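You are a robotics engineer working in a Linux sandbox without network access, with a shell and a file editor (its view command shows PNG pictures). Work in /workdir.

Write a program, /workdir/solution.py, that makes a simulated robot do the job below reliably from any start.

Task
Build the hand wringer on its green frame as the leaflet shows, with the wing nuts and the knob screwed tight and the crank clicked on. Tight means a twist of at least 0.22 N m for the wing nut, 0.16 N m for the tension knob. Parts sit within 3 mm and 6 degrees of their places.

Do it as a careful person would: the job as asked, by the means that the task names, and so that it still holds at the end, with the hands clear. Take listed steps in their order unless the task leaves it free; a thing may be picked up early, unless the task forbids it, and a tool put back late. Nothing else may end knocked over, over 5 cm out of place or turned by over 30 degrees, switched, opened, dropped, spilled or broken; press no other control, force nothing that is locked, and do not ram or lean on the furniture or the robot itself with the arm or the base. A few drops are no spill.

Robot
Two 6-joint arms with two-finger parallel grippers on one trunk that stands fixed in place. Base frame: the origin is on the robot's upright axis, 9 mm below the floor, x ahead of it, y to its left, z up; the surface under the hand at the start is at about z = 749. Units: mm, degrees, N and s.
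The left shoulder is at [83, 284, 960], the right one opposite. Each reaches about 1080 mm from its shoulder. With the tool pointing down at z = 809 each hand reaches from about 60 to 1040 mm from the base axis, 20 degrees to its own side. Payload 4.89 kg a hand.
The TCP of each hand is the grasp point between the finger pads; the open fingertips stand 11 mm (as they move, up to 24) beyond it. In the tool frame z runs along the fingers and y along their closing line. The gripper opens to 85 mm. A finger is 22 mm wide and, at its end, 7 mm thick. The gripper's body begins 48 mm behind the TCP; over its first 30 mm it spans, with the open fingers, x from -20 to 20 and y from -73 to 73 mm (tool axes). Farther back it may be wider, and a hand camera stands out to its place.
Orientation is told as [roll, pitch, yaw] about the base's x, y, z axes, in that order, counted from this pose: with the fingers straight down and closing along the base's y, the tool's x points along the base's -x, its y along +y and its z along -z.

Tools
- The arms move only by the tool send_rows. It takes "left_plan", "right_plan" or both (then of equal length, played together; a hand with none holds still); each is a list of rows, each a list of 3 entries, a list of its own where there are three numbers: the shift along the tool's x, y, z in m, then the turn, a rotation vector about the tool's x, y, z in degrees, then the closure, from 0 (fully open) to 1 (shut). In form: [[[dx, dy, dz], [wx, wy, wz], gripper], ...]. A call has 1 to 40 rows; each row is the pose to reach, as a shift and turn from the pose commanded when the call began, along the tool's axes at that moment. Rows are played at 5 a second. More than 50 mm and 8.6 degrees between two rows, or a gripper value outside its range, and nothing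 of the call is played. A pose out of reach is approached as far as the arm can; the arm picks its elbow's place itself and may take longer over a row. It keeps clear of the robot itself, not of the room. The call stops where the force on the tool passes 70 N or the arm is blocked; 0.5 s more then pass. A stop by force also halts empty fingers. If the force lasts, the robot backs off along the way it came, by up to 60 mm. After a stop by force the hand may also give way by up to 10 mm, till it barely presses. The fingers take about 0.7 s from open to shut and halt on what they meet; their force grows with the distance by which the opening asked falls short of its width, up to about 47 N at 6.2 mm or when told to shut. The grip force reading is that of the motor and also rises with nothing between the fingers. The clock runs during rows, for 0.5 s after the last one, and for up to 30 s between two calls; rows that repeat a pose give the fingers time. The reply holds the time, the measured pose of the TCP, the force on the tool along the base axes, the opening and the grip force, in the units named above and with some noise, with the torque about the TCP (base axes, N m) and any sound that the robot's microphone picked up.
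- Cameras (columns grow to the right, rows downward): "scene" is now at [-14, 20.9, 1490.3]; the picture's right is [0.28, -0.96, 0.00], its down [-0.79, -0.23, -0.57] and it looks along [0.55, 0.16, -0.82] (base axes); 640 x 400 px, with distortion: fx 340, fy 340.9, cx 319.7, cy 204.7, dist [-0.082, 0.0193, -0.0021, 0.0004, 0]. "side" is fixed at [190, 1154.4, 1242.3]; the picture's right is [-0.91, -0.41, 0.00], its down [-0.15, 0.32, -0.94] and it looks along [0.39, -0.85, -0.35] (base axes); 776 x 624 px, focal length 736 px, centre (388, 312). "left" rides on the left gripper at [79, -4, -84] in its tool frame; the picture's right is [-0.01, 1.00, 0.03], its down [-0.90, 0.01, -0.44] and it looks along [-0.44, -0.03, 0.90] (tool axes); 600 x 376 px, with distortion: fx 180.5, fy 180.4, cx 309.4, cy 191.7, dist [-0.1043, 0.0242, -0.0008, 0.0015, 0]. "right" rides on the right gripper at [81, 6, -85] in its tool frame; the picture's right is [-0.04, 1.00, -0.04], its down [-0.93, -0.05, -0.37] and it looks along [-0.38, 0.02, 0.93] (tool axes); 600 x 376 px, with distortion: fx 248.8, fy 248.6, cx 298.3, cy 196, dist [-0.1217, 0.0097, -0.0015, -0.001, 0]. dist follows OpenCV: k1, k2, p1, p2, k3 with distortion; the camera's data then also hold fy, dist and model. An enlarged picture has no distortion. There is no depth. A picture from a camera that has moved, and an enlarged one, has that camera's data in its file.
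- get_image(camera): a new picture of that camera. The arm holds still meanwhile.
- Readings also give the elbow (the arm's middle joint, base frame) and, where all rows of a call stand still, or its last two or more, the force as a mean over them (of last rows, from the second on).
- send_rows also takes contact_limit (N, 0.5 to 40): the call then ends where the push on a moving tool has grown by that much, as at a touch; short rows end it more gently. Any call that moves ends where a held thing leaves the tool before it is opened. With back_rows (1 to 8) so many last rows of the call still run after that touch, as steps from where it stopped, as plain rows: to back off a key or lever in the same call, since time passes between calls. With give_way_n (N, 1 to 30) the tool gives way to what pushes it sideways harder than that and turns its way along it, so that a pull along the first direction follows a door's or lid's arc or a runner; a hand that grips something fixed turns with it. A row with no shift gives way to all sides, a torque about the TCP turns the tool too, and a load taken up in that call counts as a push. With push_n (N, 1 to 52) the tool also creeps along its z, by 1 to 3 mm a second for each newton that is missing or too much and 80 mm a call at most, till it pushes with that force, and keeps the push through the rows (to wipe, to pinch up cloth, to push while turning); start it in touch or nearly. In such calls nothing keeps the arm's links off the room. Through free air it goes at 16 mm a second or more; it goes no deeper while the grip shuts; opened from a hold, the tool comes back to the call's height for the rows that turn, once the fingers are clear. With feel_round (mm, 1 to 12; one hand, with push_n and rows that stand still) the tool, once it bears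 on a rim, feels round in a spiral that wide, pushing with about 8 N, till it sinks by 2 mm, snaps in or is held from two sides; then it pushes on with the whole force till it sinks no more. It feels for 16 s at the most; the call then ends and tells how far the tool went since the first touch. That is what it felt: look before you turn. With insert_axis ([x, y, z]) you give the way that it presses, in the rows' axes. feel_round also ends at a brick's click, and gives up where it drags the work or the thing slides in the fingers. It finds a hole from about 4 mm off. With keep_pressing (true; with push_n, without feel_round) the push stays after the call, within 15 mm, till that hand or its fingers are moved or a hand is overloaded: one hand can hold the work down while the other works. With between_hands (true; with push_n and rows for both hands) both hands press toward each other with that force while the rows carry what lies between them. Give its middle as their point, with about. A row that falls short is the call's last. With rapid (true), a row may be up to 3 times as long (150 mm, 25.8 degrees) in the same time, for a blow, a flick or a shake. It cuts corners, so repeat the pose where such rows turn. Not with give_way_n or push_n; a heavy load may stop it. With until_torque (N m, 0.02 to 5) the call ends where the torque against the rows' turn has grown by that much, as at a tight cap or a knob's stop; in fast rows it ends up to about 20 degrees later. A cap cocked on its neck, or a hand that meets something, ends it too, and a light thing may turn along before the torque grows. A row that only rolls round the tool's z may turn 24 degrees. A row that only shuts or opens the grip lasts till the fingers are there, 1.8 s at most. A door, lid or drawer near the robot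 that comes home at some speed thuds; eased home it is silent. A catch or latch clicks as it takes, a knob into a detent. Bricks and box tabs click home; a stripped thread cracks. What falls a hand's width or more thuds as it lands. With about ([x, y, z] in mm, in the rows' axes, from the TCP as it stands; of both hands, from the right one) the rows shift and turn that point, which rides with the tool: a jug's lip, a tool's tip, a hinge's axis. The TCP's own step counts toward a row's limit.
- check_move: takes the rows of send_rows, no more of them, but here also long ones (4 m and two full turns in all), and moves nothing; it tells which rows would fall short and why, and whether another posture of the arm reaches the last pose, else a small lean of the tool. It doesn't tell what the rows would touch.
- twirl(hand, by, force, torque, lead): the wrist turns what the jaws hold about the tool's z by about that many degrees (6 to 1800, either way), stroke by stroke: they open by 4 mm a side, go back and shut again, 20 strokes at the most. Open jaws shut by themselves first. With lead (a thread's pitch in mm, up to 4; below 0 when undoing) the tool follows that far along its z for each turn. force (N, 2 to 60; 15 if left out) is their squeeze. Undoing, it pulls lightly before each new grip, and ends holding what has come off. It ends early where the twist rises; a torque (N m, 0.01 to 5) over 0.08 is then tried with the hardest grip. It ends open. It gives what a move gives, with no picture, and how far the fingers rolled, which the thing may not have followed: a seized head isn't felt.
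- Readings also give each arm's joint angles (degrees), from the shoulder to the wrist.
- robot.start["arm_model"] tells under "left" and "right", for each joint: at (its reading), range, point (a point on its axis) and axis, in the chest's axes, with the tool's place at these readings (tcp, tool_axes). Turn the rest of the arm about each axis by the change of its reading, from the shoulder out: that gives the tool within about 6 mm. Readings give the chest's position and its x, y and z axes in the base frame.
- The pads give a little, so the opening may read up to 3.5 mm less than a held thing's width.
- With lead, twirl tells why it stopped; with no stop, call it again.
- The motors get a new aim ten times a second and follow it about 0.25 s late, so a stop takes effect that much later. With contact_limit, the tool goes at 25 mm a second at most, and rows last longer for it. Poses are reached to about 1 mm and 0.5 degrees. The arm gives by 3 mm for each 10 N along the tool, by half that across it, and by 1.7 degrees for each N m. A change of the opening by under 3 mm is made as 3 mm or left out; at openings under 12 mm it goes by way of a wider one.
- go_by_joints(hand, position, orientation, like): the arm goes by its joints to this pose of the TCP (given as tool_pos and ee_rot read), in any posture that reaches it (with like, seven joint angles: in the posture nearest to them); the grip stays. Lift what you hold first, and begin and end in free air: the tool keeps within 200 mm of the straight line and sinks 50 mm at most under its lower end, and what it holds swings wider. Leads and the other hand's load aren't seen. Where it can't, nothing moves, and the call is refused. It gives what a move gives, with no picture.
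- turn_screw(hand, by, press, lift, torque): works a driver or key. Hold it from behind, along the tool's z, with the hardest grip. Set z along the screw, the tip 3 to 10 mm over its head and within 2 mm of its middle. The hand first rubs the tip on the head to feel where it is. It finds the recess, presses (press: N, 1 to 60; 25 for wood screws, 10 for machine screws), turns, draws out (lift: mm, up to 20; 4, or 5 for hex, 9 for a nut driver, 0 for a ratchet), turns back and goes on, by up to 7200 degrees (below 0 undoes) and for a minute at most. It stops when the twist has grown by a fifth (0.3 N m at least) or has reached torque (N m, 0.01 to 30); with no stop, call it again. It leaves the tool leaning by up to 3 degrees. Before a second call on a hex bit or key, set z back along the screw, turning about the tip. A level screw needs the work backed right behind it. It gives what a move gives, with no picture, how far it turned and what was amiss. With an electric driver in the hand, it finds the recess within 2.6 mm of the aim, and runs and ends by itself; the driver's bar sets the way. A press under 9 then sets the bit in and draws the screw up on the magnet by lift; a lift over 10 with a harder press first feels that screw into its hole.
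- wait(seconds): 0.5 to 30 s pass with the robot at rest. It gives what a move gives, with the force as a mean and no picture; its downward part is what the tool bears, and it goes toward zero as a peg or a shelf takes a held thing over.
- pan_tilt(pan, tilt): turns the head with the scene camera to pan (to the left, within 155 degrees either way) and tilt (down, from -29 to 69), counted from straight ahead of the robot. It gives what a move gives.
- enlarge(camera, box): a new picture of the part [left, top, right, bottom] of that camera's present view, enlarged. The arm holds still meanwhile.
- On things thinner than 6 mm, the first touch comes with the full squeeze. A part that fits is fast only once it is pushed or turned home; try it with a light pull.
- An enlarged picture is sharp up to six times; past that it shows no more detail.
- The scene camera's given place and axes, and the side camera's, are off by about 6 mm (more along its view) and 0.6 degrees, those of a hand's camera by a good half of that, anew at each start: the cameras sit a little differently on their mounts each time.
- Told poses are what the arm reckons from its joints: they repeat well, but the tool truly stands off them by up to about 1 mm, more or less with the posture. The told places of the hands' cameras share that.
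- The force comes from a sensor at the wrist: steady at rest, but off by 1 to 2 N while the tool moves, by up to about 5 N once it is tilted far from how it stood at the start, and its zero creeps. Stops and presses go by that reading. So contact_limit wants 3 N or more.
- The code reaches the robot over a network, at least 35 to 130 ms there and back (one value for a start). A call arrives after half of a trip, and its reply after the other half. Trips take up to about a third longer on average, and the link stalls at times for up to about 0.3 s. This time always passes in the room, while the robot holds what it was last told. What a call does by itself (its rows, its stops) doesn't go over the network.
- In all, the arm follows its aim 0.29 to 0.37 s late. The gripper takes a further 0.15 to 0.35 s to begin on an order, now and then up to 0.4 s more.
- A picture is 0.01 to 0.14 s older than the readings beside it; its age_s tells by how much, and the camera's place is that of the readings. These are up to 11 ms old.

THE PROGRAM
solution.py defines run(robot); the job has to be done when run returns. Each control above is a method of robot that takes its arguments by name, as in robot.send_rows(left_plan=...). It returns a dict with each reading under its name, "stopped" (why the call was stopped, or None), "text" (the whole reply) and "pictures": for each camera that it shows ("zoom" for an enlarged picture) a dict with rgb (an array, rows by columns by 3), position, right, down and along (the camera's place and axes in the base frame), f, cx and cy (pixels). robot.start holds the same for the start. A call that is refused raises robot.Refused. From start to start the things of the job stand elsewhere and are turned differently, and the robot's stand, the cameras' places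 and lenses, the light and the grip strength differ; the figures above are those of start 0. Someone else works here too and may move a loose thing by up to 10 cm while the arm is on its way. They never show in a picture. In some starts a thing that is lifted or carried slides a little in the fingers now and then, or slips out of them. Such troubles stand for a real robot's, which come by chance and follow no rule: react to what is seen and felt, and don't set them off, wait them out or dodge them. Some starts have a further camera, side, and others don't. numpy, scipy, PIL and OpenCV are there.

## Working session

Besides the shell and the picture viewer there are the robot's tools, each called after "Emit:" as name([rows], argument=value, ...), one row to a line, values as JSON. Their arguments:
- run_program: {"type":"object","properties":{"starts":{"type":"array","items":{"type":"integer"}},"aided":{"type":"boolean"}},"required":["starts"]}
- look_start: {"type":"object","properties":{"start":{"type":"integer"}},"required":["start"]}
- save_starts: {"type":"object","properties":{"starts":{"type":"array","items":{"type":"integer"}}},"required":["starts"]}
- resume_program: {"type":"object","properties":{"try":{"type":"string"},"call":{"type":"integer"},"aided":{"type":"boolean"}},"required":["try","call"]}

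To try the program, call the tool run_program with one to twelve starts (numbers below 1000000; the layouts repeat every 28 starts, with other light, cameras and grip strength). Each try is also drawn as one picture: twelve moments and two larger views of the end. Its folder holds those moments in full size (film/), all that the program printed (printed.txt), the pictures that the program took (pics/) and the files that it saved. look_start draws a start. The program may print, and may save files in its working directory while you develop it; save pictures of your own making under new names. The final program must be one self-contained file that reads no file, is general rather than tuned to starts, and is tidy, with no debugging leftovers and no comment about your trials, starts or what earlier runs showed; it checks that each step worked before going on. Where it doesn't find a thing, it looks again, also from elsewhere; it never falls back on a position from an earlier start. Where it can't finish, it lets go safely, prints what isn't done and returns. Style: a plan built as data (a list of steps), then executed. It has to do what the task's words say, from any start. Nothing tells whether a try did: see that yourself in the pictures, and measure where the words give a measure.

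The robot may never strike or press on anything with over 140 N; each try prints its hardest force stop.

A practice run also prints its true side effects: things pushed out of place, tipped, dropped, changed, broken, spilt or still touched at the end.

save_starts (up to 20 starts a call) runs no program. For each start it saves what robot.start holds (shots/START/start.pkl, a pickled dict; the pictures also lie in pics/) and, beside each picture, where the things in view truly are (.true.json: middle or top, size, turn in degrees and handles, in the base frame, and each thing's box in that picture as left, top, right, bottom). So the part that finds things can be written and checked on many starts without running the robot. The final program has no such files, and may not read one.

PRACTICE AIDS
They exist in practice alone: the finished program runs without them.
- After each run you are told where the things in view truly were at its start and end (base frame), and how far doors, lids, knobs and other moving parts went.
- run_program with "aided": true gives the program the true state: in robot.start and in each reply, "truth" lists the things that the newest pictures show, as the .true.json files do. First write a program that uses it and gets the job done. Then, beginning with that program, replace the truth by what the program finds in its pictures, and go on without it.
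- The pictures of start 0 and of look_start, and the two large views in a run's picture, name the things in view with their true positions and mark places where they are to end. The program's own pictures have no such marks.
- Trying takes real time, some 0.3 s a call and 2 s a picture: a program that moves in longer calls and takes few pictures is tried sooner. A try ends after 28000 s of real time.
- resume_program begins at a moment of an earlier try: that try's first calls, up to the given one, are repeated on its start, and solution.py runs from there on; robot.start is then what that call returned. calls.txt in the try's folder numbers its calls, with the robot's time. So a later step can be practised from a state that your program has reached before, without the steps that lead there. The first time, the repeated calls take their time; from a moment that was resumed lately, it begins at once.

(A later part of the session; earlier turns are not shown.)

```bash
cd /workdir/dev && cat p6_hand.py
```

```text
# ---------------------------------------------------------------- taking, turning over and setting down

MOST_LEAN = 56.0


@dataclass
class Way:
    """A way to hold a part, and where it is then brought."""
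    cost: float
    arm: Arm
    grasp: Grasp
    goal: np.ndarray = None      # the pose to which the part is first carried
    seat: np.ndarray = None      # in the frame's axes
    release: float = 0.0         # how far above the seat the hand must let go


def strain(arm, tool):
    """How awkward the pose is for the arm."""
    posture = -tool[2, 2] > math.cos(math.radians(MOST_LEAN)) and arm.posture(tool)
    if not posture or abs(posture[1]) > 168:
        return math.inf
    return max(0, -arm.side * posture[0] - 20) / 30 + abs(posture[1]) / 90 + 3 * (1 + tool[2, 2]) + 4 * arm.dazzled


def lowest(tool, gap):
    return apply(tool, gripper(round(gap)).corners)[:, 2].min()


def tool_for(kind, pose, grasp):
    """The tool's pose for a grasp of a lying thing. However a round thing has rolled, the fingers close as nearly
    level as it allows, and go no deeper than level ones."""
    if not kind.round or abs(pose[2, 2]) > 0.5:
        return pose @ grasp.pose
    roll = wrap(heading(pose[2]) + 90 - heading(grasp.pose[:3, 1]), 180)
    level, tool = (pose @ turn(z=angle) @ grasp.pose for angle in (roll, np.clip(roll, -kind.play, kind.play)))
    return lifted(tool, lowest(level, grasp.width) - lowest(tool, grasp.width))


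def is_rolled(kind, pose):
    """Whether it is a wing nut that has rolled onto the tip of one wing."""
    return kind is NUT and abs(pose[2, 0]) > 0.2 and abs(pose[2, 2]) < 0.5


@functools.lru_cache(None)
def fits_round(kind, grasp):
    """Whether the open hand goes round the part without touching it."""
    return all(distance(gripper(round(grasp.opening)), backed(grasp.pose, k), kind.shape, UPRIGHT, 2) > 1.5 for k in (0, 15, 30))


def serves(kind, face, grasp):
    """Whether a part on this face, on a bare table, can be taken or set down with this grasp."""
    tool = tool_for(kind, face, grasp)
    return (-tool[2, 2] > math.cos(math.radians(MOST_LEAN)) and lowest(tool, grasp.width) > 1.25
            and lowest(tool, grasp.opening) > 1.25 and fits_round(kind, grasp))


@functools.lru_cache(None)
def turnings(kind):
    """The faces by way of which a part can be turned upright, the nearest to upright first. Each comes with the
    grasps that set it down on that face, and with those that take it on from there."""
    grasps = (*kind.holds, *kind.others)
    found = [(face, [g for g in grasps if serves(kind, face, g)], ()) for face in kind.faces[:1] + kind.toppling]
    left = kind.faces[1:2] + kind.tumbled
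    for _ in range(3):
        useful = set(kind.holds).union(*(setting for _, setting, _ in found))
        onward = [[g for g in grasps if g in useful and any(serves(kind, face @ twin, g) for twin in kind.twins)]
                  for face in left]
        found += [(face, [g for g in grasps if serves(kind, face, g)], taking) for face, taking in zip(left, onward) if taking]
        left = [face for face, taking in zip(left, onward) if not taking]
    return found


def breadths(thing):
    """How broad the lying thing is, degree by degree round it."""
    return np.ptp([thing.corners @ turn(z=yaw)[:3, 0] for yaw in range(180)], axis=1)


def rough_grasps(thing):
    """Grasps that close on a thing any way round, just above where it lies; on a long one also toward its ends."""
    radius = thing.kind.shape.radius
    for yaw in np.argmin(breadths(thing)) + np.arange(0, 180, 15):
        closing, lengthwise = turn(z=yaw)[:3, :2].T
        reach = (thing.corners - thing.centre) @ closing
        middle, width = thing.centre + closing * (reach.min() + reach.max()) / 2, np.ptp(reach)
        points = [middle] + [middle + lengthwise * way for way in pm(radius - 55) if radius > 80]
        for grasp in pinches(points, closing, width, (9,), SLIGHT + HALFWAY) if width < FULL_GAP - 10 else ():
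            rise = thing.corners[:, 2].min() - lowest(grasp.pose, width / 2)
            for height in np.arange(1, min(np.ptp(thing.corners[:, 2]) / 2, 10), 4):
                yield Grasp(inv(thing.pose) @ lifted(grasp.pose, rise + height), width, grasp.cost + width / 10 + height, 9)


class Handler(Surveyor):
    def hover(self, arm, thing, tool, gap, margin):
        """The pose behind this one from which the hand looks at the thing and comes at it; None if there is no room."""
        lengths = (0, 15, 30, 45, 60, 75, 90) + (125, 160) * bool(thing.kind.shape.radius > 70)
        free = list(itertools.takewhile(lambda T: self.is_clear(arm, [T], gap, margin, skip=[thing], floor=False),
                                        (backed(tool, length) for length in lengths)))
        return free[-1] if len(free) > 4 else None

    def outward(self, pose):
        """The direction that leads from this pose away from the frame's side."""
        across = self.frame.pose[:3, 0]
        return across * np.sign(across @ (pose - self.frame.pose)[:3, 3])

    def lift_off(self, arm, thing, tool, grasp, margin=1.0):
        """The way by which the thing is lifted: straight up, out of its guides or out from under the frame; or None."""
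        if thing.caught:
            way = between(tool, lifted(tool, thing.caught), 15)
            return way if self.is_clear(arm, way, grasp.width, margin, skip=[thing]) else None
        load = Load(thing, grasp, inv(grasp.pose))
        touching = [other for other in self.things if other is not self.frame and other is not thing
                    and distance(thing.kind.shape, tool @ load.pose, other.kind.shape, other.pose, 3) < 3]
        for steps in (((0, 15), (0, 30), (0, 45)), ((0, 8), (15, 12), (30, 15), (45, 15), (60, 20), (75, 30))):
            way = [shift(*self.outward(tool) * out + Z * up) @ tool for out, up in steps]
            if self.is_clear(arm, way, grasp.width, margin, load=load, skip=touching) \
                    and (not touching or self.is_clear(arm, way, grasp.width, margin, skip=[thing])):
                return way
        return None

    def can_take(self, arm, thing, pose, grasp, margin=2.5):
        """If the hand has room to take the thing at this pose with this grasp, the way by which it lifts it."""
        tool = tool_for(thing.kind, pose, grasp)
        misses = sum(np.less(apart(tool @ spin, other), (20, 7.5)).all() for other in self.misses for spin in spins(180))
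        if misses > 1 or (is_rolled(thing.kind, pose) and grasp.pose[2, 2] > 0.2):
            return None
        return (lowest(tool, grasp.width) > self.table + margin - 1.25
                and fits_round(thing.kind, grasp) and self.hover(arm, thing, tool, grasp.opening, margin) is not None
                and self.lift_off(arm, thing, tool, grasp, margin - 1.5))

    def takes(self, thing, pose, ways):
        """Those ways in which the thing can be taken, the best first, each with the twin pose that it applies to,
        its whole cost and the tool's pose once it is lifted."""
        rated = [(way.cost + strain(way.arm, tool_for(thing.kind, pose @ twin, way.grasp)), way, pose @ twin)
                 for way, twin in itertools.product(ways, thing.kind.twins)]
        rated = [(cost + more, way, twin, grasp) for cost, way, twin in rated
                 for more, grasp in ((0, way.grasp), (4, way.grasp.narrow))]
        for cost, way, twin, grasp in sorted(rated, key=lambda r: r[0]):
            lift = cost + way.cost < math.inf and self.can_take(way.arm, thing, twin, grasp)
            if lift:
                if way.goal is None or self.can_carry(way.arm, thing, way.goal, grasp, lift[-1]):
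                    yield replace(way, grasp=grasp), twin, cost, lift[-1]
                else:
                    way.cost = math.inf

    def roominess(self, spots, thing):
        """How far these spots lie from the other things, and how far within the part of the table that is in use."""
        sides = ConvexHull(self.area).equations
        others = np.vstack([apply(t.pose, t.kind.shape.skin[::2])[:, :2] for t in self.things if t is not thing])
        return KDTree(others).query(spots)[0], -(spots @ sides[:, :2].T + sides[:, 2]).max(1)

    def free_spots(self, thing):
        """Bare places on the table for setting the thing down, the roomy and near ones first."""
        low, high = self.area.min(0), self.area.max(0)
        spots = np.array([(x, y) for x in np.arange(low[0], high[0], 20) for y in np.arange(low[1], high[1], 20)])
        radius, (room, inside) = thing.kind.shape.radius, self.roominess(spots, thing)
        detour = np.linalg.norm(spots - thing.centre[:2], axis=1) + np.linalg.norm(spots - self.frame.centre[:2], axis=1)
        worth = np.minimum(room, 110) + 0.4 * np.minimum(inside, 130) - 0.08 * detour
        found = []
        for spacing, most in ((55, 6), (130, 18), (55, 28)):
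            for k in np.argsort(-worth):
                if inside[k] > 0.6 * radius and room[k] > min(radius + 10, 50) and len(found) < most \
                        and all(np.linalg.norm(spots[k] - spot) > spacing for spot in found):
                    found.append(spots[k])
        return found

    def rests(self, thing, face):
        """Poses on this face in which the thing has room on the table."""
        for spot, yaw in itertools.product(self.free_spots(thing), range(0, 360, 30)):
            rest = shift(*spot, self.table) @ turn(z=yaw) @ face
            if all(distance(thing.kind.shape, lifted(rest, height), t.kind.shape, t.pose, 10) >= 10
                   for height in (0, 65) for t in self.things if t is not thing):
                yield rest

    def can_carry(self, arm, thing, goal, grasp, tool):
        """Whether the thing, held with this grasp, can be carried to the goal from this pose of the tool."""
        return self.route(arm, tool, goal @ grasp.pose, grasp.width, Load(thing, grasp, inv(grasp.pose))) is not None

    def can_put(self, arm, thing, rest, grasp, tool):
        return (strain(arm, rest @ grasp.pose) < math.inf and self.can_take(arm, thing, rest, grasp)
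                and self.is_clear(arm, [lifted(rest, up) @ grasp.pose for up in (12, 25, 40)], grasp.width, 4, skip=[thing])
                and self.can_carry(arm, thing, lifted(rest, 25), grasp, tool))

    def relay(self, thing, suits, faces):
        """How to set the thing down elsewhere, upright in a pose that suits, or else on another of these faces, nearer to
        upright: a way to take it now, the twin pose that this applies to and the new pose. None if there is no way."""
        def ways(grasps):
            return [Way(grasp.cost * 0.3, arm, grasp) for arm in self.arms for grasp in grasps]
        for face, setting, taking in faces:
            firsts = list(itertools.islice(self.takes(thing, thing.pose, ways(setting)), 40))
            for rest in self.rests(thing, face) if firsts else ():
                if (suits(rest) if face is thing.kind.faces[0]
                        else not taking or next(self.takes(thing, rest, ways(taking)), None)):
                    for way, twin, _, aloft in firsts:
                        if self.can_put(way.arm, thing, rest, way.grasp, aloft):
                            return way, twin, rest
        return None

    def locate(self, arm, thing, reaches=(10, 7, 4, 3, 2, 1, 0.6), least=0.5):
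        """Measures a lying thing anew from where the hand is, unless it is hidden; returns False if it is not there."""
        kind, picture = thing.kind, arm.look(thing.corners)
        screens = self.screens(picture, arm, thing)
        if is_hidden(picture, kind.shape, thing.pose, screens):
            say("  hidden", kind.name)      # dev
            return True
        alike_from_behind = kind in (GUARD, *ROLLERS) and thing.pose[2, 2] > 0.99
        flips = spins(180) if alike_from_behind else [UPRIGHT]
        pose, support = max((refine_lying([picture], kind, thing.pose @ flip, reaches, screens, True) for flip in flips),
                            key=lambda fit: evidence(picture, kind.shape, fit[0], screens) - apart(fit[0], thing.pose)[1] / 4)
        say(" locate", thing.kind.name, arm.name, support, six_of(inv(thing.pose) @ pose))
        case("locate", self, arm, picture, thing, thing.pose, pose)
        if support < least - kind.ragged:
            return False
        thing.pose = pose
        return True

    def pick(self, arm, thing, grasp):
        name = thing.kind.name
        self.go(arm, self.hover(arm, thing, tool_for(thing.kind, thing.pose, grasp), grasp.opening, 2.5), grasp.opening)
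        if not self.locate(arm, thing):
            thing.state = "unsure"
            raise Trouble("the %s is not where it was" % name)
        lift, tool = self.can_take(arm, thing, thing.pose, grasp, 0.5), tool_for(thing.kind, thing.pose, grasp)
        if not lift or apart(tool, arm.pose)[1] > 40:
            raise Trouble("the %s has to be taken in another way" % name)
        self.misses.append(tool)
        arm.move(backed(tool, 42))
        touched = arm.feel_to(tool, 7, 5)
        if not touched and thing.kind is NUT and abs(thing.pose[2, 2]) < 0.3:      # a wing's tip may lie on the table
            arm.feel_to(lifted(tool, -7), 4, 1)
            arm.move(lifted(arm.aim, -4 * abs(tool[2, 1])))
            arm.set_gap(grasp.width - 5)
        if not touched and arm.gap > grasp.width - 4:
            arm.set_gap(0)
        say(" grip", touched, arm.gap, grasp.width, six_of(inv(tool) @ arm.pose), arm.force)
        if touched or abs(arm.gap - grasp.width) > 4 or not self.locate(arm, thing, (3, 2, 1, 0.6), 0.57):
            thing.state = "unsure"
            arm.set_gap(max(grasp.opening, arm.gap + 5))
            arm.retreat(70)
            raise Trouble("the fingers did not close on the " + name)
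        self.misses.pop()
        arm.load, thing.state = Load(thing, grasp, inv(arm.pose) @ thing.pose, arm.gap), "held"
        thing.caught = 0.0
        if arm.follow(lift, contact_limit=25):
            self.let_go(arm, "unsure")
            raise Trouble("the %s does not come free" % name)

    def measure_load(self, arm, also=()):
        """Measures how the load lies in the fingers, where it may have sunk and swung; returns the picture,
        which also holds the other points."""
        load = arm.load
        shape = load.thing.kind.shape
        picture = arm.look(np.vstack([apply(arm.pose @ load.pose, shape.corners), *also]), 15)
        screens = self.screens(picture, arm)
        pads = shift(z=fingertip(arm.gap) - 6)
        ray, down = unit(pads[:3, 3] - arm.mount[:3, 3]), -arm.pose[2, :3]
        if load.thing.kind is SPRING:      # its coils show neither a slight tilt nor its distance well
            spread, tilts = (0.3, 0.3, 3, 0.05, 0.05, 0.05, 6), (0,)
        else:
            roll = 10 if load.thing.kind is CRANK else 0.5      # about its round handle
            spread, tilts = (1 + 2 * abs(down[0]), 0.5, 4, roll, 20, 0.7, 1), np.arange(-45, 46, min(5, 170 / shape.radius))
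< truncated lines 263-282 >
...     """Carries the load to this pose; a long one is first checked well above it, as its ends may have swung."""
        load = arm.load
        radius = load.thing.kind.shape.radius
        above = load.tool_at(lifted(pose, 0.6 * radius))
        if radius > 45 and self.is_clear(arm, [above], arm.gap, 2, load=load) and self.way_to(arm, above):
            self.go(arm, above)
            self.measure_load(arm)
        if not self.is_clear(arm, [load.tool_at(pose)], arm.gap, 0.5):
            raise Trouble("the %s has slid too far in the fingers" % load.thing.kind.name)
        self.go(arm, load.tool_at(pose))

    def let_go(self, arm, state, back=50, ease=None):
        load, arm.load = arm.load, None
        load.thing.pose, load.thing.state = arm.pose @ load.pose, state
        arm.set_gap(load.gap + (ease or load.grasp.slack))
        say(" let go", arm.gap, arm.force, arm.reply.get("heard"))
        toward_wall = -arm.aim[:3, 2] @ self.frame.pose[:3, 0]
        arm.retreat(min(back, 85 / max(toward_wall, 0.1)))

    def set_down(self, arm, rest):
        load = arm.load
        self.bring(arm, lifted(rest, 25))
        self.measure_load(arm)
        arm.feel_to(load.tool_at(lifted(rest, 25)), 10, 5)
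        if not arm.feel_to(load.tool_at(lifted(rest, 5)), 5, 5):
            arm.feel_to(load.tool_at(lifted(rest, -1.5)), 4, 1.5)
        say(" set down", six_of(inv(rest) @ arm.pose @ load.pose), arm.force)
        self.let_go(arm, "loose")
        load.thing.pose = rest

    def is_open(self, spot, thing):
        """Whether a hand has room to lean every way over this spot of the table."""
        tools = [shift(*spot, self.table + 30) @ turn(*lean) @ DOWN for lean in 25 * np.array([X, -X, Y, -Y])]
        return any(self.is_clear(arm, tools, FULL_GAP, 3, skip=[thing], floor=False) for arm in self.arms)

    def way_out(self, arm, load, goals):
        """The shifts by which the hand draws a thing, just above what it lies on and with as much room as it finds,
        as near as it gets to one of the goals; and how far from that it ends."""
        thing, tool = load.thing, load.thing.pose @ load.grasp.pose
        height = 14 if distance(thing.kind.shape, thing.pose, FRAME.shape, self.frame.pose, 3) < 3 else 4
        ways, front, seen = [(math.inf, [])], [(0, math.inf, (0, 0), [shift(z=height)])], {(0, 0)}
        while front and len(seen) < 450 and ways[-1][0] > 20:
            _, far, cell, way = heapq.heappop(front)
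            ways += [(far, way + [shift(*cell, 3)])] * (math.hypot(*cell) > 70)
            for x, y in set(itertools.product(*((v - 20, v, v + 20) for v in cell))) - seen:
                seen.add((x, y))
                steps = [shift((x + cell[0]) / 2, (y + cell[1]) / 2, height), shift(x, y, height)]
                room = min(self.clearance(arm, step @ tool, load.grasp.width, load, limit=20, floor=False) or 0 for step in steps)
                if room >= min(math.hypot(x, y) / 20, 6):
                    left = np.linalg.norm(goals - thing.centre[:2] - (x, y), axis=1).min()
                    heapq.heappush(front, (left + 600 / room, left, (x, y), way + steps))
        return min(ways, key=lambda way: way[0])[::-1]

    def draw_out(self, thing):
        """Pinches a cramped thing any way round and draws it to an open spot; returns whether there was a way."""
        spots = [spot for spot in self.free_spots(thing) if np.linalg.norm(spot - thing.centre[:2]) > 80]
        goals, plans = np.array([spot for spot in spots if self.is_open(spot, thing)] or spots), []
        ways = [(grasp.cost + strain(arm, thing.pose @ grasp.pose), arm, grasp)
                for grasp in rough_grasps(thing) for arm in self.arms]
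        for cost, arm, grasp in sorted(ways, key=lambda way: way[0]):
            hover = self.hover(arm, thing, thing.pose @ grasp.pose, grasp.opening, 1.5) if cost < math.inf else None
            if hover is not None:
                steps, far = self.way_out(arm, Load(thing, grasp, inv(grasp.pose)), goals)
                plans += [(far, arm, grasp, hover, steps)] * bool(steps)
                if far <= 20 or len(plans) > 9:
                    break
        if not plans:
            return False
        far, arm, grasp, hover, steps = min(plans, key=lambda plan: plan[0])
        say("draw out", thing.kind.name, arm.name, grasp.width, grasp.cost, len(steps), far, steps[-1][:2, 3])
        tool = thing.pose @ grasp.pose
        self.go(arm, hover, grasp.opening)
        if self.locate(arm, thing):
            tool = shift(*(thing.pose @ grasp.pose - tool)[:2, 3]) @ tool
            thing.state = "unsure"
            arm.move(backed(tool, 42))
            arm.feel_to(tool, 6, 5)
            arm.set_gap(breadths(thing).min() - 2.5 if thing.kind in (PALE, DARK) else 0)      # a finger can wedge between horns
            if arm.gap > 1.5:
                arm.follow([step @ arm.aim for step in steps], contact_limit=12)
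            thing.pose = arm.pose @ inv(grasp.pose)
            arm.set_gap(max(grasp.opening, arm.gap + 8))
            arm.retreat(70)
        self.things.remove(thing)
        self.find_again(thing.kind, thing.centre)
        return True

    def push_lines(self, thing):
        """The lines along which the thing, or an end of a long one, can be pushed, those that lead to most room first.
        Each is a point at the foot of its near side, a direction and a length."""
        shape, pose, found = thing.kind.shape, lifted(thing.pose, 2), []
        skin = apply(thing.pose, shape.skin)
        kept = [(other.kind.shape, other.pose, distance(shape, pose, other.kind.shape, other.pose, 5) - 1.5)
                for other in self.things if other is not thing and not other.movable]

        def is_free(way):
            return all(distance(shape, shift(*way) @ pose, *other, 5) > least for *other, least in kept)
        for yaw in np.argmin(breadths(thing)) + np.arange(0, 360, 30):
            push, side = turn(z=yaw)[:3, :2].T
            lengths = list(itertools.takewhile(lambda length: is_free(push * length), range(10, 150, 10)))[3:]
            across = (skin - thing.centre) @ side
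            for offset in (0, across.min() + 20, across.max() - 20) if np.ptp(across) > 90 else (0,):
                line = skin[np.abs(across - offset) < 9]
                if lengths and len(line):
                    point = thing.centre + side * offset
                    free, inside = self.roominess(point[:2] + np.outer(lengths, push[:2]), thing)
                    worth = np.minimum(np.minimum(free, 2 * inside + 80), 140) - 0.1 * np.array(lengths)
                    x, y, _ = point + push * ((line - point) @ push).min()
                    found.append((worth.max(), np.array([x, y, skin[:, 2].min()]), push, lengths[worth.argmax()]))
        return [line for worth, *line in sorted(found, key=lambda line: -line[0]) if worth > 25]

    def push_out(self, thing):
        """Pushes a thing that no hand gets round along the table, with shut fingertips; returns whether there was a way."""
        leans = [UPRIGHT] + [turn(*turn(z=way)[:3, 0] * lean) for way in range(0, 360, 45) for lean in (20, 38, 54)]
        heights = [height for height in (3, 11) if height < np.ptp(thing.corners[:, 2]) - 4]
        for (point, push, length), height in itertools.product(self.push_lines(thing), heights):
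            tools = [turn(z=heading(push)) @ lean @ spin @ DOWN @ shift(z=-fingertip(0)) for lean in leans for spin in spins(90)]
            starts = [(arm, shift(*point - push * gap + Z * (height - lowest(tool, 0))) @ tool)
                      for arm in self.arms for tool in tools for gap in (15, 30)]
            for arm, start in sorted((choice for choice in starts if strain(*choice) < math.inf), key=lambda c: strain(*c)):
                path = between(start, shift(*push * (length + 15)) @ start, 15)
                if self.is_clear(arm, [backed(start, back) for back in (0, 15, 30, 50, 75)], 0, 2) \
                        and self.is_clear(arm, path + [backed(path[-1], 35), backed(path[-1], 70)], 0, 3, skip=[thing]):
                    arm.set_gap(0)
                    if self.way_to(arm, backed(start, 75)):
                        say("push out", thing.kind.name, arm.name, (point - thing.centre) @ self.frame.pose[:3, :3], push @ self.frame.pose[:3, :3], length, lean_and_yaw(start))
                        self.go(arm, backed(start, 75))
                        thing.state = "unsure"
                        if not arm.feel_to(start, 6, 5):
                            arm.follow(path, contact_limit=12)
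                            thing.pose = shift(*(arm.pose - start)[:2, 3]) @ thing.pose
                        self.doubt_round(thing)
                        arm.retreat(70)
                        self.things.remove(thing)
                        self.find_again(thing.kind, thing.centre)
                        return True
        return False

    def doubt_round(self, thing):
        """Notes that the thing and the loose ones that it touches may lie otherwise than was thought."""
        for other in self.things:
            if other.state == "loose" and distance(thing.kind.shape, thing.pose, other.kind.shape, other.pose, 5) < 5:
                other.state = "unsure"

    def in_the_way(self, thing):
        """The fewest of the loose parts round the thing without which a hand would have room to take it."""
        grasps = {grasp for _, setting, _ in turnings(thing.kind) for grasp in setting}
        ways = [Way(0, arm, grasp) for arm in self.arms for grasp in grasps]
        near = sorted((other for other in self.things if other.movable and other is not thing),
                      key=lambda other: distance(other.kind.shape, other.pose, thing.kind.shape, thing.pose, 300))[:4]
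        cleared = copy.copy(self)
        for group in (group for size in range(4) for group in itertools.combinations(near, size)):
            cleared.things = [other for other in self.things if other not in group]
            if next(cleared.takes(thing, thing.pose, ways), None):
                return group
        return ()

    def rearrange(self, things, ways):
        """Moves one of the things so that it can be taken in one of the ways, or else moves a part out of its way."""
        def aims():
            for thing in things:
                yield thing, lambda rest: next(self.takes(thing, rest, ways), None), turnings(thing.kind)
            for thing in things:
                for other in self.in_the_way(thing):
                    yield other, lambda rest: apart(rest, thing.pose)[0] > 200 + other.kind.shape.radius, turnings(other.kind)[:1]
        for thing, suits, faces in aims():
            move = self.relay(thing, suits, faces)
            if move:
                way, thing.pose, rest = move
                say("relay", thing.kind.name, way.arm.name, way.grasp.width, way.grasp.slack, way.grasp.cost, rest[:3, 3], rest[2, :3])
                self.pick(way.arm, thing, way.grasp)
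                self.set_down(way.arm, rest)
                if not self.locate(way.arm, thing):
                    self.things.remove(thing)
                    self.find_again(thing.kind, thing.centre)
                return
        if not any(move(thing) for move in (self.draw_out, self.push_out) for thing in things):
            for thing in things:
                self.doubt_round(thing)
            raise Trouble("there is no room to take the " + things[0].kind.name)

    def fetch(self, kind, ways):
        """Gets a part of this kind into a hand in one of the ways, and returns that way."""
        if not ways:
            raise Trouble("no hand gets to the place of the " + kind.name)
        for _ in range(5):
            if not self.of(kind, "loose") and not self.find_again(kind, self.frame.centre):
                raise Stubborn("no %s is in sight" % kind.name)
            things = [thing for thing in self.of(kind, "loose") if thing.caught] or self.of(kind, "loose")
            steady = [thing for thing in things if not is_rolled(kind, thing.pose)]
            direct = [(thing, *take) for thing in steady for take in itertools.islice(self.takes(thing, thing.pose, ways), 1)]
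            if direct:
                thing, way, thing.pose, *_ = min(direct, key=lambda d: d[3])
                self.pick(way.arm, thing, way.grasp)
                return way
            self.rearrange(things, ways)
        raise Trouble("the %s does not come to lie as it should" % kind.name)

    def free_hand(self, arm):
        """After some trouble: sets down what the hand still holds, and gets it clear of everything."""
        load, arm.load = arm.load, None
        arm.follow([arm.aim], 0 if load else None, settle=3)
        if load and arm.gap > 1.5:
            arm.load, load.gap, load.grasp, thing = load, arm.gap, Grasp(inv(load.pose), arm.gap), load.thing
            load.troubles += 1
            if load.troubles > 2:
                self.put_aside(arm)
                return
            lay_well = thing.kind is not NUT and thing.corners[:, 2].min() < self.table + 7
            rests = itertools.chain([thing.pose] * bool(lay_well), self.rests(thing, thing.kind.faces[0]))
            self.set_down(arm, next((rest for rest in rests if self.can_put(arm, thing, rest, load.grasp, arm.aim)), thing.pose))
            if self.inspect(thing) <= 0:
                thing.state = "unsure"
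            return
        if load:
            load.thing.pose, load.thing.state = arm.pose @ load.pose, "unsure"
        elif arm.closure == 1 and arm.gap > 1.5:
            arm.set_gap(arm.gap + 12)
        if not self.is_clear(arm, [arm.aim], FULL_GAP, 8):
            arm.feel_to(backed(arm.aim, 50), 15, 5)

    def put_aside(self, arm):
        """Leaves a load that has slid far on a bare spot, as nearly on its first face as the hand can lean."""
        load, shape = arm.load, arm.load.thing.kind.shape
        for most, rest in itertools.product((45, 20, 0), list(self.rests(load.thing, load.thing.kind.faces[0]))):
            lean, yaw = lean_and_yaw(load.tool_at(rest))
            tool = turn(*unit(lean) * min(np.linalg.norm(lean), most)) @ turn(z=yaw) @ DOWN
            bottom = min(lowest(tool, arm.gap), apply(tool @ load.pose, shape.corners)[:, 2].min())
            tool = shift(*apply(rest - tool @ load.pose, shape.centre)[:2], self.table - bottom) @ tool
            if self.is_clear(arm, [lifted(tool, up) for up in (5, 20, 35)], min(arm.gap + 13, FULL_GAP), 4, load=load) \
                    and self.way_to(arm, lifted(tool, 35)):
                self.go(arm, lifted(tool, 35))
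                break
        self.leave_load(arm)

    def leave_load(self, arm):
        """Lowers what the hand still holds till something bears it, and lets go."""
        if arm.load:
            arm.feel_to(lifted(arm.aim, self.table - arm.aim[2, 3]), 5, 5)
            self.let_go(arm, "unsure")
```

```bash
cd /workdir/dev && cat p7_job.py
```

```text
# ---------------------------------------------------------------- the fitting of the parts

AROUND = tuple(shift(*turn(z=angle)[:3, 0] * radius)
               for radius, angles in ((1.1, (0, 180, 90, 270)), (1.6, (45, 225, 135, 315)), (2.4, range(0, 360, 60)))
               for angle in angles)
LENGTHWISE = (shift(y=2), shift(y=-2), shift(x=1.2), shift(x=-1.2), turn(z=0.8), turn(z=-0.8), shift(y=4), shift(y=-4))


@dataclass
class Step:
    kind: Kind
    seat: np.ndarray          # the part's place, in the frame's axes
    entry: float              # how far from its place it comes to its guides
    put: str = "lower"        # the skill that puts it on
    secure: tuple = ()        # the skills that then make it fast
    back: tuple = (0, 0, 1)   # the direction from which it comes
    slide: float = 0.0        # how far it may be left to slide down its guides
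    near: float = 2.2         # how near to its place it has to come before it meets something
    nudges: tuple = AROUND    # what to try where it catches on the way
    thread: float = 0.0       # how far above its place its thread begins
    twist: float = 0.0        # with which it is tight, N m


def pose_in_guides(pictures, step, seat, screens):
    """The best fit, with its support, of the step's part anywhere on its way to the seat."""
    shape, back = step.kind.shape, np.array(step.back)
    twists = [turn(*back * angle) for angle in range(0, 360 // len(step.kind.twins), 12)] if step.secure else [UPRIGHT]
    tilts = [UPRIGHT] + [turn(*25 * axis) for axis in (X, -X, Y, -Y) if step.thread]
    guesses = sorted((seat @ shift(*back * way) @ twist @ tilt
                      for way in np.arange(0, step.entry + 6, 3) for twist in twists for tilt in tilts),
                     key=lambda pose: -sum(promise(picture, shape, inv(picture.pose) @ pose, screens) for picture in pictures))
    fits = [refine(pictures, shape, guess, (3, 3, 3, 6, 6, 6), reaches, screens, seat)
            for guess in [seat] + guesses[:5] for reaches in ((2, 1, 0.6), (8, 6, 4, 3, 2, 1, 0.6))]
    return max(fits, key=lambda fit: fit[1] * sum(evidence(picture, shape, fit[0], screens) for picture in pictures))


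def is_home(step, pose):
    """Whether a part at this pose, in its seat's axes, is in its place, or is set to be made fast there."""
    shape, back = step.kind.shape, np.array(step.back)
    if step.secure:
        return np.linalg.norm(pose[:3, 3] * (back == 0)) < 2.5 and back @ pose[:3, :3] @ back > 0.99
    longest = np.eye(3)[np.argmax(shape.high - shape.low)]
    ends = [shape.centre + side * longest * (shape.high - shape.low) for side in pm(0.3)]
    return np.linalg.norm(apply(pose - UPRIGHT, ends if step.kind in (SPRING, *ROLLERS) else shape.corners), axis=1).max() < 3.2


class Builder(Handler):
    def ways_down(self, step):
        """The ways to lower the part toward its seat, each with the height at which the hand must let go."""
        seat, ways, spare = self.frame.pose @ step.seat, [], self.of(step.kind, "loose")
        for arm, grasp in itertools.product(self.arms, step.kind.holds):
            reached = None
            for height in np.r_[step.entry + 60, np.arange(step.entry + 15, step.slide, -12), np.arange(step.slide, -1, -2)]:
                if not self.is_clear(arm, [lifted(seat, height) @ grasp.pose], grasp.opening, 2.0, skip=spare):
                    break
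                reached = height
            if reached is not None and reached <= step.slide:
                cost = grasp.cost + reached / 7 + strain(arm, lifted(seat, reached) @ grasp.pose)
                ways.append(Way(cost, arm, grasp, lifted(seat, step.entry + 15), step.seat, reached))
        return ways

    def ways_along(self, kind, seats, path, ease=13):
        """The ways to hold the part in which it can be led along path(seat), each with the best seat for it."""
        ways = []
        for arm, grasp in itertools.product(self.arms, kind.holds):
            tools = [[self.frame.pose @ pose @ grasp.pose for pose in path(seat)] for seat in seats]
            costs = [max(strain(arm, tool) for tool in way) for way in tools]
            for k in np.argsort(costs):
                if costs[k] < math.inf and self.is_clear(arm, tools[k], grasp.width + ease, 2.0, skip=self.of(kind, "loose")):
                    ways.append(Way(grasp.cost + costs[k], arm, grasp, tools[k][0] @ inv(grasp.pose), seats[k]))
                    break
        return ways

    def sight(self, arm, points):
        """Measures the load and the frame in one picture; returns the frame's pose as this hand sees it."""
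        picture = self.measure_load(arm, [points])
        screens = self.screens(picture, arm, self.frame) + [(arm.load.thing.kind.shape, picture.tool @ arm.load.pose)]
        pose, support = refine([picture], FRAME.shape, self.frame.pose, (1, 1, 0.7, 0.05, 0.05, 0.1), (2, 1, 0.6), screens)
        say(" guide", support, six_of(inv(self.frame.pose) @ pose))
        return pose if support > 0.4 else self.frame.pose

    def feed(self, arm, step, seat, end, near):
        """Leads the load into its guides, from the entry toward the end (both are distances from the seat), till it
        meets something. Where that is not yet near, it is nudged, first the way that it was pushed aside, and tried
        again. Returns the distance reached."""
        load, back, start = arm.load, np.array(step.back), step.entry + 4
        limit = 4.5 if load.thing.kind.shape.radius > 62 else 10

        def at(way):
            return load.tool_at(seat @ shift(*back * way) @ nudge)
        untried, best, yieldings = [UPRIGHT], math.inf, 0
        while untried:
            nudge, ways = untried.pop(0), [start]
            while ways[-1] > end:
                ways.append(max(end, ways[-1] - (5 if 30 < ways[-1] < step.entry - 10 else 1.8)))
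            tools = [at(way) for way in ways[::4] if way > near]
            if apart(nudge, UPRIGHT)[0] > 4.5 or not self.is_clear(arm, tools, arm.gap, -1.0):
                continue
            arm.settle_at(at(start))
            arm.follow([at(way) for way in ways[1:]], contact_limit=limit)
            place = (inv(seat) @ arm.pose @ load.pose)[:3, 3]
            reached, aside = back @ place, (place - nudge[:3, 3]) * (back == 0)
            say(" feed", bool(arm.reply["stopped"]), six_of(inv(seat) @ arm.pose @ load.pose), aside, arm.force, arm.reply.get("heard"))
            if reached < near:
                return reached
            if reached < best - 2.2:
                untried, best = [nudge @ further for further in step.nudges], reached
            if np.linalg.norm(aside) > 1 and yieldings < 4:
                untried, yieldings = [shift(*1.4 * aside) @ nudge] + untried, yieldings + 1
            start = min(start, reached + 4)
            arm.move(at(start), 5)
            self.measure_load(arm)
        arm.move(shift(*seat[:3, :3] @ back * (step.entry + 15 - start)) @ arm.aim, 10)
        raise Trouble("the %s does not go in as it is held" % step.kind.name)

    def sits(self, arm, thing, seat):
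        """Whether the hand's camera shows the thing in this place."""
        shape = thing.kind.shape
        picture = arm.look(apply(seat, shape.corners))
        screens = self.screens(picture, arm, thing)
        ray = unit(apply(seat, shape.centre) - picture.pose[:3, 3])
        pose, support = refine([picture], shape, seat, (1, 1, 0.3, 0.3, 0.3, 0.5), (2.5, 1.5, 1, 0.6), screens, seat,
                               shake=thing.kind in ROLLERS)
        off = np.linalg.norm(np.cross(apply(pose - seat, shape.corners), ray), axis=1).max()
        say(" seated", support, off, six_of(inv(seat) @ pose), truth(self, thing, seat))
        case("seated", self, arm, picture, thing, seat, pose)
        on_a_rib = thing.kind is PAN and (pose - seat)[2, 3] > 0.6
        if support < 0.6 - thing.kind.ragged or off > 3 or on_a_rib:
            return False
        thing.pose = seat
        return True

    def shows(self, arm, thing, step):
        """Whether the thing shows in the step's place; only then does it count as fitted."""
        there = (self.stands if step.thread else self.sits)(arm, thing, self.frame.pose @ step.seat)
        thing.state = "fitted" if there else "unsure"
        return there

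    def confirm(self, arm, thing, step):
        if not self.shows(arm, thing, step):
            raise Trouble("the %s does not show in its place" % thing.kind.name)

    def lower(self, step):
        """Lowers a part into its guides, from above."""
        way = self.fetch(step.kind, self.ways_down(step))
        arm, load, seat = way.arm, way.arm.load, self.frame.pose @ step.seat
        say("==", step.kind.name, arm.name, way.grasp.cost, "release at", way.release)
        self.bring(arm, way.goal)
        mouth = apply(lifted(seat, step.entry - 15), step.kind.shape.corners)
        seen = self.sight(arm, mouth + np.sign(mouth - mouth.mean(0)) * 15) @ step.seat
        reached = self.feed(arm, step, seen, way.release or -2, step.slide + 14 if way.release else step.near)
        self.let_go(arm, "unsure", max(50, step.entry + 20 - reached))
        self.confirm(arm, load.thing, step)

    def start(self, step):
        """Sets a nut or a screw on its thread, and turns it till the thread has caught."""
        def path(seat):
            return [lifted(seat, step.entry + 15)] + [lifted(seat, step.thread - 2) @ turn(z=-a) for a in (0, 25, 50)]
        way = self.fetch(step.kind, self.ways_along(step.kind, [step.seat @ spin for spin in spins(20)], path))
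        arm, load = way.arm, way.arm.load
        say("==", step.kind.name, arm.name, way.grasp.cost, lean_and_yaw(self.frame.pose @ way.seat @ way.grasp.pose))
        self.bring(arm, way.goal)
        seat = self.sight(arm, apply(self.frame.pose @ step.seat, box(pm(40), pm(40), (-10, step.entry)))) @ way.seat
        reached = self.feed(arm, step, seat, step.thread - 5, step.thread + 3)
        arm.follow([load.tool_at(lifted(seat, reached - 1.5) @ turn(z=-angle)) for angle in range(0, 51, 5)])
        say(" turned", six_of(inv(seat) @ arm.pose @ load.pose), arm.force, arm.torque)
        self.let_go(arm, "fitted")

    def stands(self, arm, thing, seat):
        """Whether the hand's camera shows the nut or screw on the thread over this seat; if so, its pose is measured."""
        shape = thing.kind.shape
        picture = arm.look(apply(seat, box(pm(20), pm(20), (shape.high[2] - 20, shape.high[2] + 8))))
        screens = self.screens(picture, arm, thing)
        guesses = sorted((lifted(seat, height) @ turn(z=angle)
                          for height in range(0, 18, 3) for angle in range(0, 360 // len(thing.kind.twins), 10)),
                         key=lambda pose: promise(picture, shape, inv(picture.pose) @ pose, screens[-1:]))
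        pose, support = max((refine([picture], shape, guess, (0.5, 0.5, 3, 0.1, 0.1, 8), (3, 2, 1, 0.6), screens)
                             for guess in guesses[-4:]), key=lambda fit: fit[1])
        say(" seen", support, six_of(inv(seat) @ pose), truth(self, thing, pose))
        case("gauge", self, arm, picture, thing, thing.pose, pose)
        if support < 0.5 or np.linalg.norm((pose - seat)[:2, 3]) > 4:
            return False
        thing.pose = pose
        return True

    def way_over(self, thing, arms):
        """The arm that best gets over a nut or a screw, and its tool's poses on the way down, with the wrist wound up."""
        choices = []
        for arm, twin in itertools.product(arms, thing.kind.twins):
            tool = thing.pose @ twin @ thing.kind.wrench.pose
            path = [eased(arm, lifted(tool, height), 4 + height / 4) for height in (45, 25, 0)]
            if all(strain(arm, pose) < math.inf for pose in path):
                course, spin, _ = arm.posture(path[-1])
                choices.append((apart(tool, path[0])[1] - arm.side * course / 30 - spin / 1000, arm, path))
        if not choices:
            raise Trouble("no hand gets over the " + thing.kind.name)
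        return min(choices, key=lambda choice: choice[0])[1:]

    def tighten(self, step, thing):
        """Turns a nut or a screw down, stroke by stroke, till the wrist feels well over the twist that it needs."""
        kind, seat = step.kind, self.frame.pose @ step.seat
        grasp, period = kind.wrench, 360 / len(kind.twins)

        def height():
            return thing.pose[2, 3] - seat[2, 3]
        thing.pose = lifted(seat, height()) @ turn(z=heading((inv(seat) @ thing.pose)[:3, 0]))
        arm, path = self.way_over(thing, self.arms)
        self.go(arm, path[0], grasp.opening)
        self.confirm(arm, thing, step)
        arm, path = self.way_over(thing, [arm])
        self.go(arm, path[1])
        if arm.feel_to(path[2], 7, 5):
            raise Trouble("the fingers do not get round the " + kind.name)
        def st(n): say(n,six_of(inv(seat)@arm.pose@inv(grasp.pose))[:3],'F',arm.force,'T',arm.torque[2]-rest,'gap',arm.gap,arm.spin)      # dev
        for stroke in range(20):
            rest, angle = arm.torque[2], arm.spin + 135
            arm.set_gap(0)
            slow = height() - kind.pitch * angle / 360 < 1.5
            seated = arm.roll(angle, 6 if slow else 22.5, kind.pitch, until_torque=0.1)
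            if seated or not stroke: st(" turn %d" % stroke)      # dev
            while seated and arm.torque[2] - rest < 1.55 * step.twist and arm.spin > -168:
                arm.roll(2)
                st(" more")      # dev
            tight = arm.torque[2] - rest >= 1.55 * step.twist
            thing.pose = arm.aim @ inv(grasp.pose)
            arm.set_gap(grasp.opening)
            if tight:
                break
            arm.roll(-period * ((168 - arm.spin) // period))
            if stroke % 4 == 1:
                self.confirm(arm, thing, step)
                arm.settle_at(lifted(arm.aim, (thing.pose @ grasp.pose - arm.aim)[2, 3]))
        arm.move(eased(arm, lifted(arm.aim, 50), 15), 15, settle=1)
        self.confirm(arm, thing, step)
        if not tight or height() > 3.5:
            raise Trouble("the %s is not screwed down" % kind.name)

    def hook_on(self, step):
        """Hooks a board onto its pegs aslant, as the rollers leave no room for the hand, and lets it sink flat."""
        def ways(approach):
            return self.ways_along(step.kind, [lifted(step.seat, step.entry) @ turn(y=slant) for slant in range(18, 30, 2)],
                                   lambda seat: (lifted(seat, 8) @ shift(z=approach), lifted(seat, 8), lifted(seat, -3)), 6)
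        way = self.fetch(step.kind, ways(40) + [replace(way, cost=way.cost + 3) for way in ways(18)])
        arm, load = way.arm, way.arm.load
        say("==", step.kind.name, arm.name, way.grasp.cost, round(math.degrees(math.acos(way.seat[2, 2]))))
        self.bring(arm, way.goal)
        seat = self.sight(arm, apply(self.frame.pose @ step.seat, step.kind.shape.corners)) @ way.seat
        arm.feel_to(load.tool_at(lifted(seat, 8)), 6, 5)
        arm.settle_at(load.tool_at(lifted(seat, 4)))
        arm.feel_to(load.tool_at(lifted(seat, -5)), 4, 1)
        say(" touch", bool(arm.reply["stopped"]), (arm.pose @ load.pose - seat)[:3, 3] @ self.frame.pose[:3, :3], six_of(inv(seat) @ arm.pose @ load.pose)[3:], arm.force, arm.torque)
        self.let_go(arm, "unsure", 70, 6)
        if not self.shows(arm, load.thing, step):
            self.press_down(step, load.thing)

    def prod(self, thing, spots, push):
        """Brings a hand's shut fingertips 30 mm before one of the spots; returns the arm and the tool's pose at the spot."""
        turns = [turn(*unit(np.cross(-Z, push) + 0.001 * turn(z=way)[:3, 0]) * lean) @ turn(z=spin) @ DOWN if push[2] else
                 turn(*push * way) @ turn(*np.cross(-Z, push) * lean) @ turn(z=spin) @ DOWN
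                 for way in ((0, 45, 90, 135, 180, 225, 270, 315) if push[2] else (0, -25, 25))
                 for lean in ((15, 30, 45) if push[2] else (35, 45, 52))
                 for spin in heading(self.frame.pose[:3, 0]) + np.array((90, -90))]
        tools = [(arm, shift(*spot) @ T @ shift(z=-fingertip(0))) for arm in self.arms for spot in spots for T in turns]
        for arm, tool in sorted(tools, key=lambda choice: strain(*choice)):
            approach = [shift(*push * -way) @ backed(tool, back) for way, back in ((18, 0), (30, 0), (30, 25), (30, 50))]
            if strain(arm, tool) < math.inf and self.is_clear(arm, [tool], 0, 3, skip=[thing]) \
                    and self.is_clear(arm, approach, 0, 2):
                arm.set_gap(0)
                if self.way_to(arm, shift(*push * -30) @ tool):
                    self.go(arm, shift(*push * -30) @ tool)
                    return arm, tool
        raise Trouble("no hand gets at the " + thing.kind.name)

    def press_down(self, step, thing):
        """Presses a board flat onto its brackets."""
        seat = self.frame.pose @ step.seat
        arm, tool = self.prod(thing, apply(seat, [(-8, 0, 14), (-8, 30, 14), (-8, -30, 14)]), -Z)
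        arm.feel_to(lifted(tool, -5), 8, 2)
        say(" pressed", apply(inv(seat) @ arm.pose, gripper(0).corners)[:, 2].min() - 12, arm.force, lean_and_yaw(tool))
        arm.move(lifted(tool, 30), 10)
        arm.retreat()
        self.confirm(arm, thing, step)

    def find_turn(self, thing, shape, seat, angles):
        """The pose of a shape of the thing that is turned by about one of these angles round the grey roller's axis."""
        poses = [seat @ turn(y=angle) for angle in angles]
        views = [(arm, tool) for arm in self.arms
                 for tool in self.viewpoints(arm, apply(seat, shape.centre * Y), 185 + shape.radius, (20, 35, 50))]
        for arm, tool in sorted(views, key=lambda v: apply(inv(seat) @ v[1], v[0].mount[:3, 3])[1] + 10 * strain(*v))[:3]:
            self.go(arm, tool, FULL_GAP)
            picture = arm.look(np.vstack([apply(pose, shape.corners) for pose in poses]))
            screens = self.screens(picture, arm, thing)
            pose, support = max((refine([picture], shape, pose, (0.7, 1, 0.7, 0.1, 6, 0.1), (2, 1.2, 0.7, 0.4), screens, seat)
                                 for pose in poses), key=lambda fit: fit[1])
            say(" square", support, six_of(inv(seat) @ pose))
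            dbg("square", picture, [(shape, pose)])
            if support > 0.5:
                return pose
        raise Trouble("it does not show how the %s is turned" % thing.kind.name)

    def slide_on(self, step):
        """Slides the crank onto the square, whichever way that is turned."""
        square = self.find_turn(self.of(GREY)[0], SQUARE, self.frame.pose @ step.seat, range(-45, 45, 10))
        seats = [inv(self.frame.pose) @ square @ turn(y=angle) for angle in range(0, 360, 90)]
        way = self.fetch(step.kind, self.ways_along(step.kind, seats, lambda seat: [seat @ shift(y=-y) for y in (40, 20, 0)]))
        say("==", step.kind.name, way.arm.name, way.grasp.cost, six_of(way.seat))
        self.bring(way.arm, way.goal)
        self.measure_load(way.arm)
        self.feed(way.arm, step, self.frame.pose @ way.seat, 0, 8)
        self.let_go(way.arm, "fitted")

    def press_on(self, step, thing):
        """Pushes on the crank's hub till it clicks, or till it has borne more than any click takes."""
        seat = self.frame.pose @ step.seat
        push = seat[:3, 1] * [1, 1, 0]
        arm, tool = self.prod(thing, apply(seat, [(0, -31, 0)]), push)
        arm.feel_to(tool, 5, 2)
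        for _ in range(18):
            home = any(sound in str(arm.reply.get("heard")) for sound in ("snap", "click")) or -arm.force @ push > 52
            if home or (arm.pose - tool)[:3, 3] @ push > 10:
                break
            arm.move(shift(*push * 1.8) @ arm.aim, settle=2)
        short = (tool - arm.pose)[:3, 3] @ push
        say(" pushed", home, short, arm.force, arm.reply.get("heard"))
        arm.move(shift(*push * -30) @ tool, 5)
        arm.retreat()
        dbg("pressed", arm.look(apply(seat, box(pm(70), (-80, 0), pm(70)))))
        if not home or short > 0.5:
            thing.state = "unsure"
            raise Trouble("the crank did not click on")

    def way_round(self, thing, points, push):
        """Brings a hand over the first of the points; returns the arm, and the tool's poses that lead the foremost
        corner of its shut fingertips along them and then away."""
        choices = []
        for out, lean, spin in itertools.product((15, 30, 45), (0, -15, 15, -30), (0, 180)):
            tool = turn(z=heading(self.frame.pose[:3, 0])) @ turn(y=lean) @ turn(x=out) @ turn(z=spin) @ DOWN
            corner = max(apply(tool, box(pm(11), pm(7), (fingertip(0),))), key=lambda point: point @ push)
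            path = [shift(*point - corner) @ tool for point in points]
            away = [lifted(path[-5], height) for height in (0, 20, 40, 60, 80)]
            choices += [(strain(arm, path[0]) + strain(arm, path[-1]), arm, path, away) for arm in self.arms]
        for cost, arm, path, away in sorted(choices, key=lambda choice: choice[0]):
            if cost < math.inf and self.is_clear(arm, [lifted(path[0], 25)] + path + away, 0, 8, skip=[thing]):
                arm.set_gap(0)
                if self.way_to(arm, lifted(path[0], 25)):
                    self.go(arm, lifted(path[0], 25))
                    return arm, path, away
        raise Trouble("no hand gets at the " + thing.kind.name)

    def wind_down(self, step, thing):
        """Pushes the crank's handle round till its arm hangs down, as in the leaflet; beyond that if it springs back."""
        hanging, side, beyond = self.frame.pose @ step.seat @ turn(y=90), 0, 0
        for pushes in range(8):
            thing.pose = self.find_turn(thing, CRANK.shape, hanging, range(0, 360, 4))
            angle = six_of(inv(hanging) @ thing.pose)[4]
            if abs(angle) < 2.2 + pushes / 2:
                return
            side, beyond = np.sign(angle), min(beyond + abs(angle), 15) * (angle * side > 0)
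            angles = np.linspace(angle + 15 * side, -beyond * side, int((abs(angle) + beyond) / 4) + 6)
            arm, path, away = self.way_round(thing, [apply(hanging @ turn(y=a), (58, -55, -13 * side)) for a in angles],
                                             side * hanging[:3, 2] - Z)
            stuck = arm.follow(between(arm.aim, path[0], 5) + path[1:], settle=1, contact_limit=25)
            say(" wound", beyond, stuck, (arm.pose - path[-1])[:3, 3], arm.force, arm.reply.get("heard"), lean_and_yaw(path[0]))
            arm.follow(between(arm.aim, lifted(arm.aim, 80), 20) if stuck else away, settle=1)
        raise Stubborn("the crank is on, but does not come to hang down")

    def is_at(self, thing, step, within=30):
        off = (thing.pose - self.frame.pose @ step.seat)[:3, 3]
        return thing.kind is step.kind and np.linalg.norm(off * [1, 1, 0.2]) < within and off[2] > -25

    def account_for(self, thing, step):
        """Looks for a thing that is not where it should be: in the step's guides if it was near them, then on the table."""
        kind, seat = thing.kind, self.frame.pose @ step.seat
        space = np.vstack([apply(seat @ shift(*way * np.array(step.back)), kind.shape.corners) for way in (0, step.entry)])
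        stops = self.round_trip(replace(thing, pose=seat), 3, thing) if self.is_at(thing, step, 80) else ()
        pictures = [arm.look(space) for arm in stops]
        pose, support = pose_in_guides(pictures, step, seat, self.screens(None, but=thing)) if pictures else (seat, 0)
        if pictures: say(" in guides", support, six_of(inv(seat) @ pose), truth(self, thing, pose))      # dev
        if pictures: dbg_guides(self, pictures, thing, pose)      # dev
        self.things.remove(thing)
        try:
            in_guides = support > 0.7 - kind.ragged \
                or (not self.find_again(kind, thing.centre) and support > 0.55 - kind.ragged)
        except Trouble:
            self.things.append(thing)
            raise
        if in_guides and is_home(step, inv(seat) @ pose):
            self.things.append(Thing(kind, pose if step.secure else seat, "fitted"))
        elif in_guides:
            self.things.append(Thing(kind, pose, caught=max(45, step.entry + 15 - (pose - seat)[2, 3])))

    def perform(self, step):
        """Does one step; after trouble it looks how things now stand, and tries again. Returns whether it is done."""
        def placed():
            return [thing for thing in self.of(step.kind, "fitted") if self.is_at(thing, step)]
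        troubles = []
        for arm in self.arms:
            arm.barred.clear()
        while len(troubles) < 14 and sum(isinstance(trouble, Stubborn) for trouble in troubles) < 2:
            try:
                for arm in self.arms if troubles else ():
                    self.free_hand(arm)
                for thing in [thing for thing in self.things if thing.state == "unsure"]:
                    self.account_for(thing, step)
                if not placed():
                    getattr(self, step.put)(step)
                for skill, thing in itertools.product(step.secure, placed()):
                    getattr(self, skill)(step, thing)
                if placed():
                    return True
                raise Trouble("it is not in its place")
            except Exception as trouble:
                print("Fitting the %s: %s." % (step.kind.name, trouble))
                if not isinstance(trouble, Trouble): say("BUG", __import__("traceback").format_exc())      # dev
                troubles.append(trouble)
        return False

    def finish(self):
        """Sets down what is still held, and takes both hands away."""
        for action in (self.free_hand, self.leave_load, lambda arm: self.go(arm, None)):
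            for arm in self.arms:
                try:
                    action(arm)
                except Exception as trouble:
                    print("Clearing the %s hand: %s." % (arm.name, trouble))


ENDS = (POST_Y, -POST_Y)
PLAN = [
    Step(PAN, shift(z=8), entry=76, near=1.3, nudges=LENGTHWISE),
    *[Step(PALE, shift(0, y, SLOT_FLOOR), entry=140, slide=74) for y in ENDS],
    Step(GREY, shift(z=GREY_AXIS), entry=126, nudges=LENGTHWISE),
    Step(WHITE, shift(z=WHITE_AXIS), entry=80.5, nudges=(turn(y=7), *LENGTHWISE, turn(y=-7))),
    *[Step(DARK, shift(0, y, 128.3), entry=70, slide=24) for y in ENDS],
    *[Step(SPRING, shift(0, y, 151), entry=47) for y in ENDS],
    Step(BAR, shift(z=BAR_TOP - 12), entry=19, nudges=LENGTHWISE),
    Step(GUARD, shift(0, 133.7, 50), entry=106,
         nudges=(*AROUND[2:4], UPRIGHT, *AROUND[:8], turn(z=1.5), turn(z=-1.5), *AROUND[8:])),
    Step(BRIDGE, shift(z=POST_TOP), entry=29, nudges=(*AROUND[:4], turn(z=0.8), turn(z=-0.8), *AROUND[4:])),
    *[Step(NUT, shift(x, y, BRIDGE_TOP), entry=16.3, put="start", secure=("tighten",), thread=7.5, twist=0.22)
      for x, y in STUDS],
    Step(KNOB, shift(z=BAR_TOP), entry=27, put="start", secure=("tighten",), thread=6, twist=0.16),
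    *[Step(BOARD, turn(z=side) @ shift(60, 0, 80), entry=11.3, put="hook_on") for side in (180, 0)],
    Step(CRANK, shift(0, -120.5, GREY_AXIS), entry=18.5, put="slide_on", secure=("press_on", "wind_down"), back=(0, -1, 0),
         nudges=(*(turn(x=90) @ nudge @ turn(x=-90) for nudge in AROUND), turn(y=5), turn(y=-5)))]


def run(robot):
    robot = Counted(robot)      # dev
    builder, steps = Builder(robot), list(PLAN)
    try:
        builder.survey()
        surveyed(builder)      # dev
        while steps and builder.perform(steps[0]):
            say("DONE", steps[0].kind.name, robot._n, robot._clock, round(time.time() - T0), round(time.process_time()))
            save_state(builder, len(steps))      # dev
            steps.pop(0)
    except Exception as trouble:
        print("Looking round: %s." % trouble)
    builder.finish()
    print("Not finished: %s." % ", ".join(step.kind.name for step in steps) if steps else "The wringer is built.")
```

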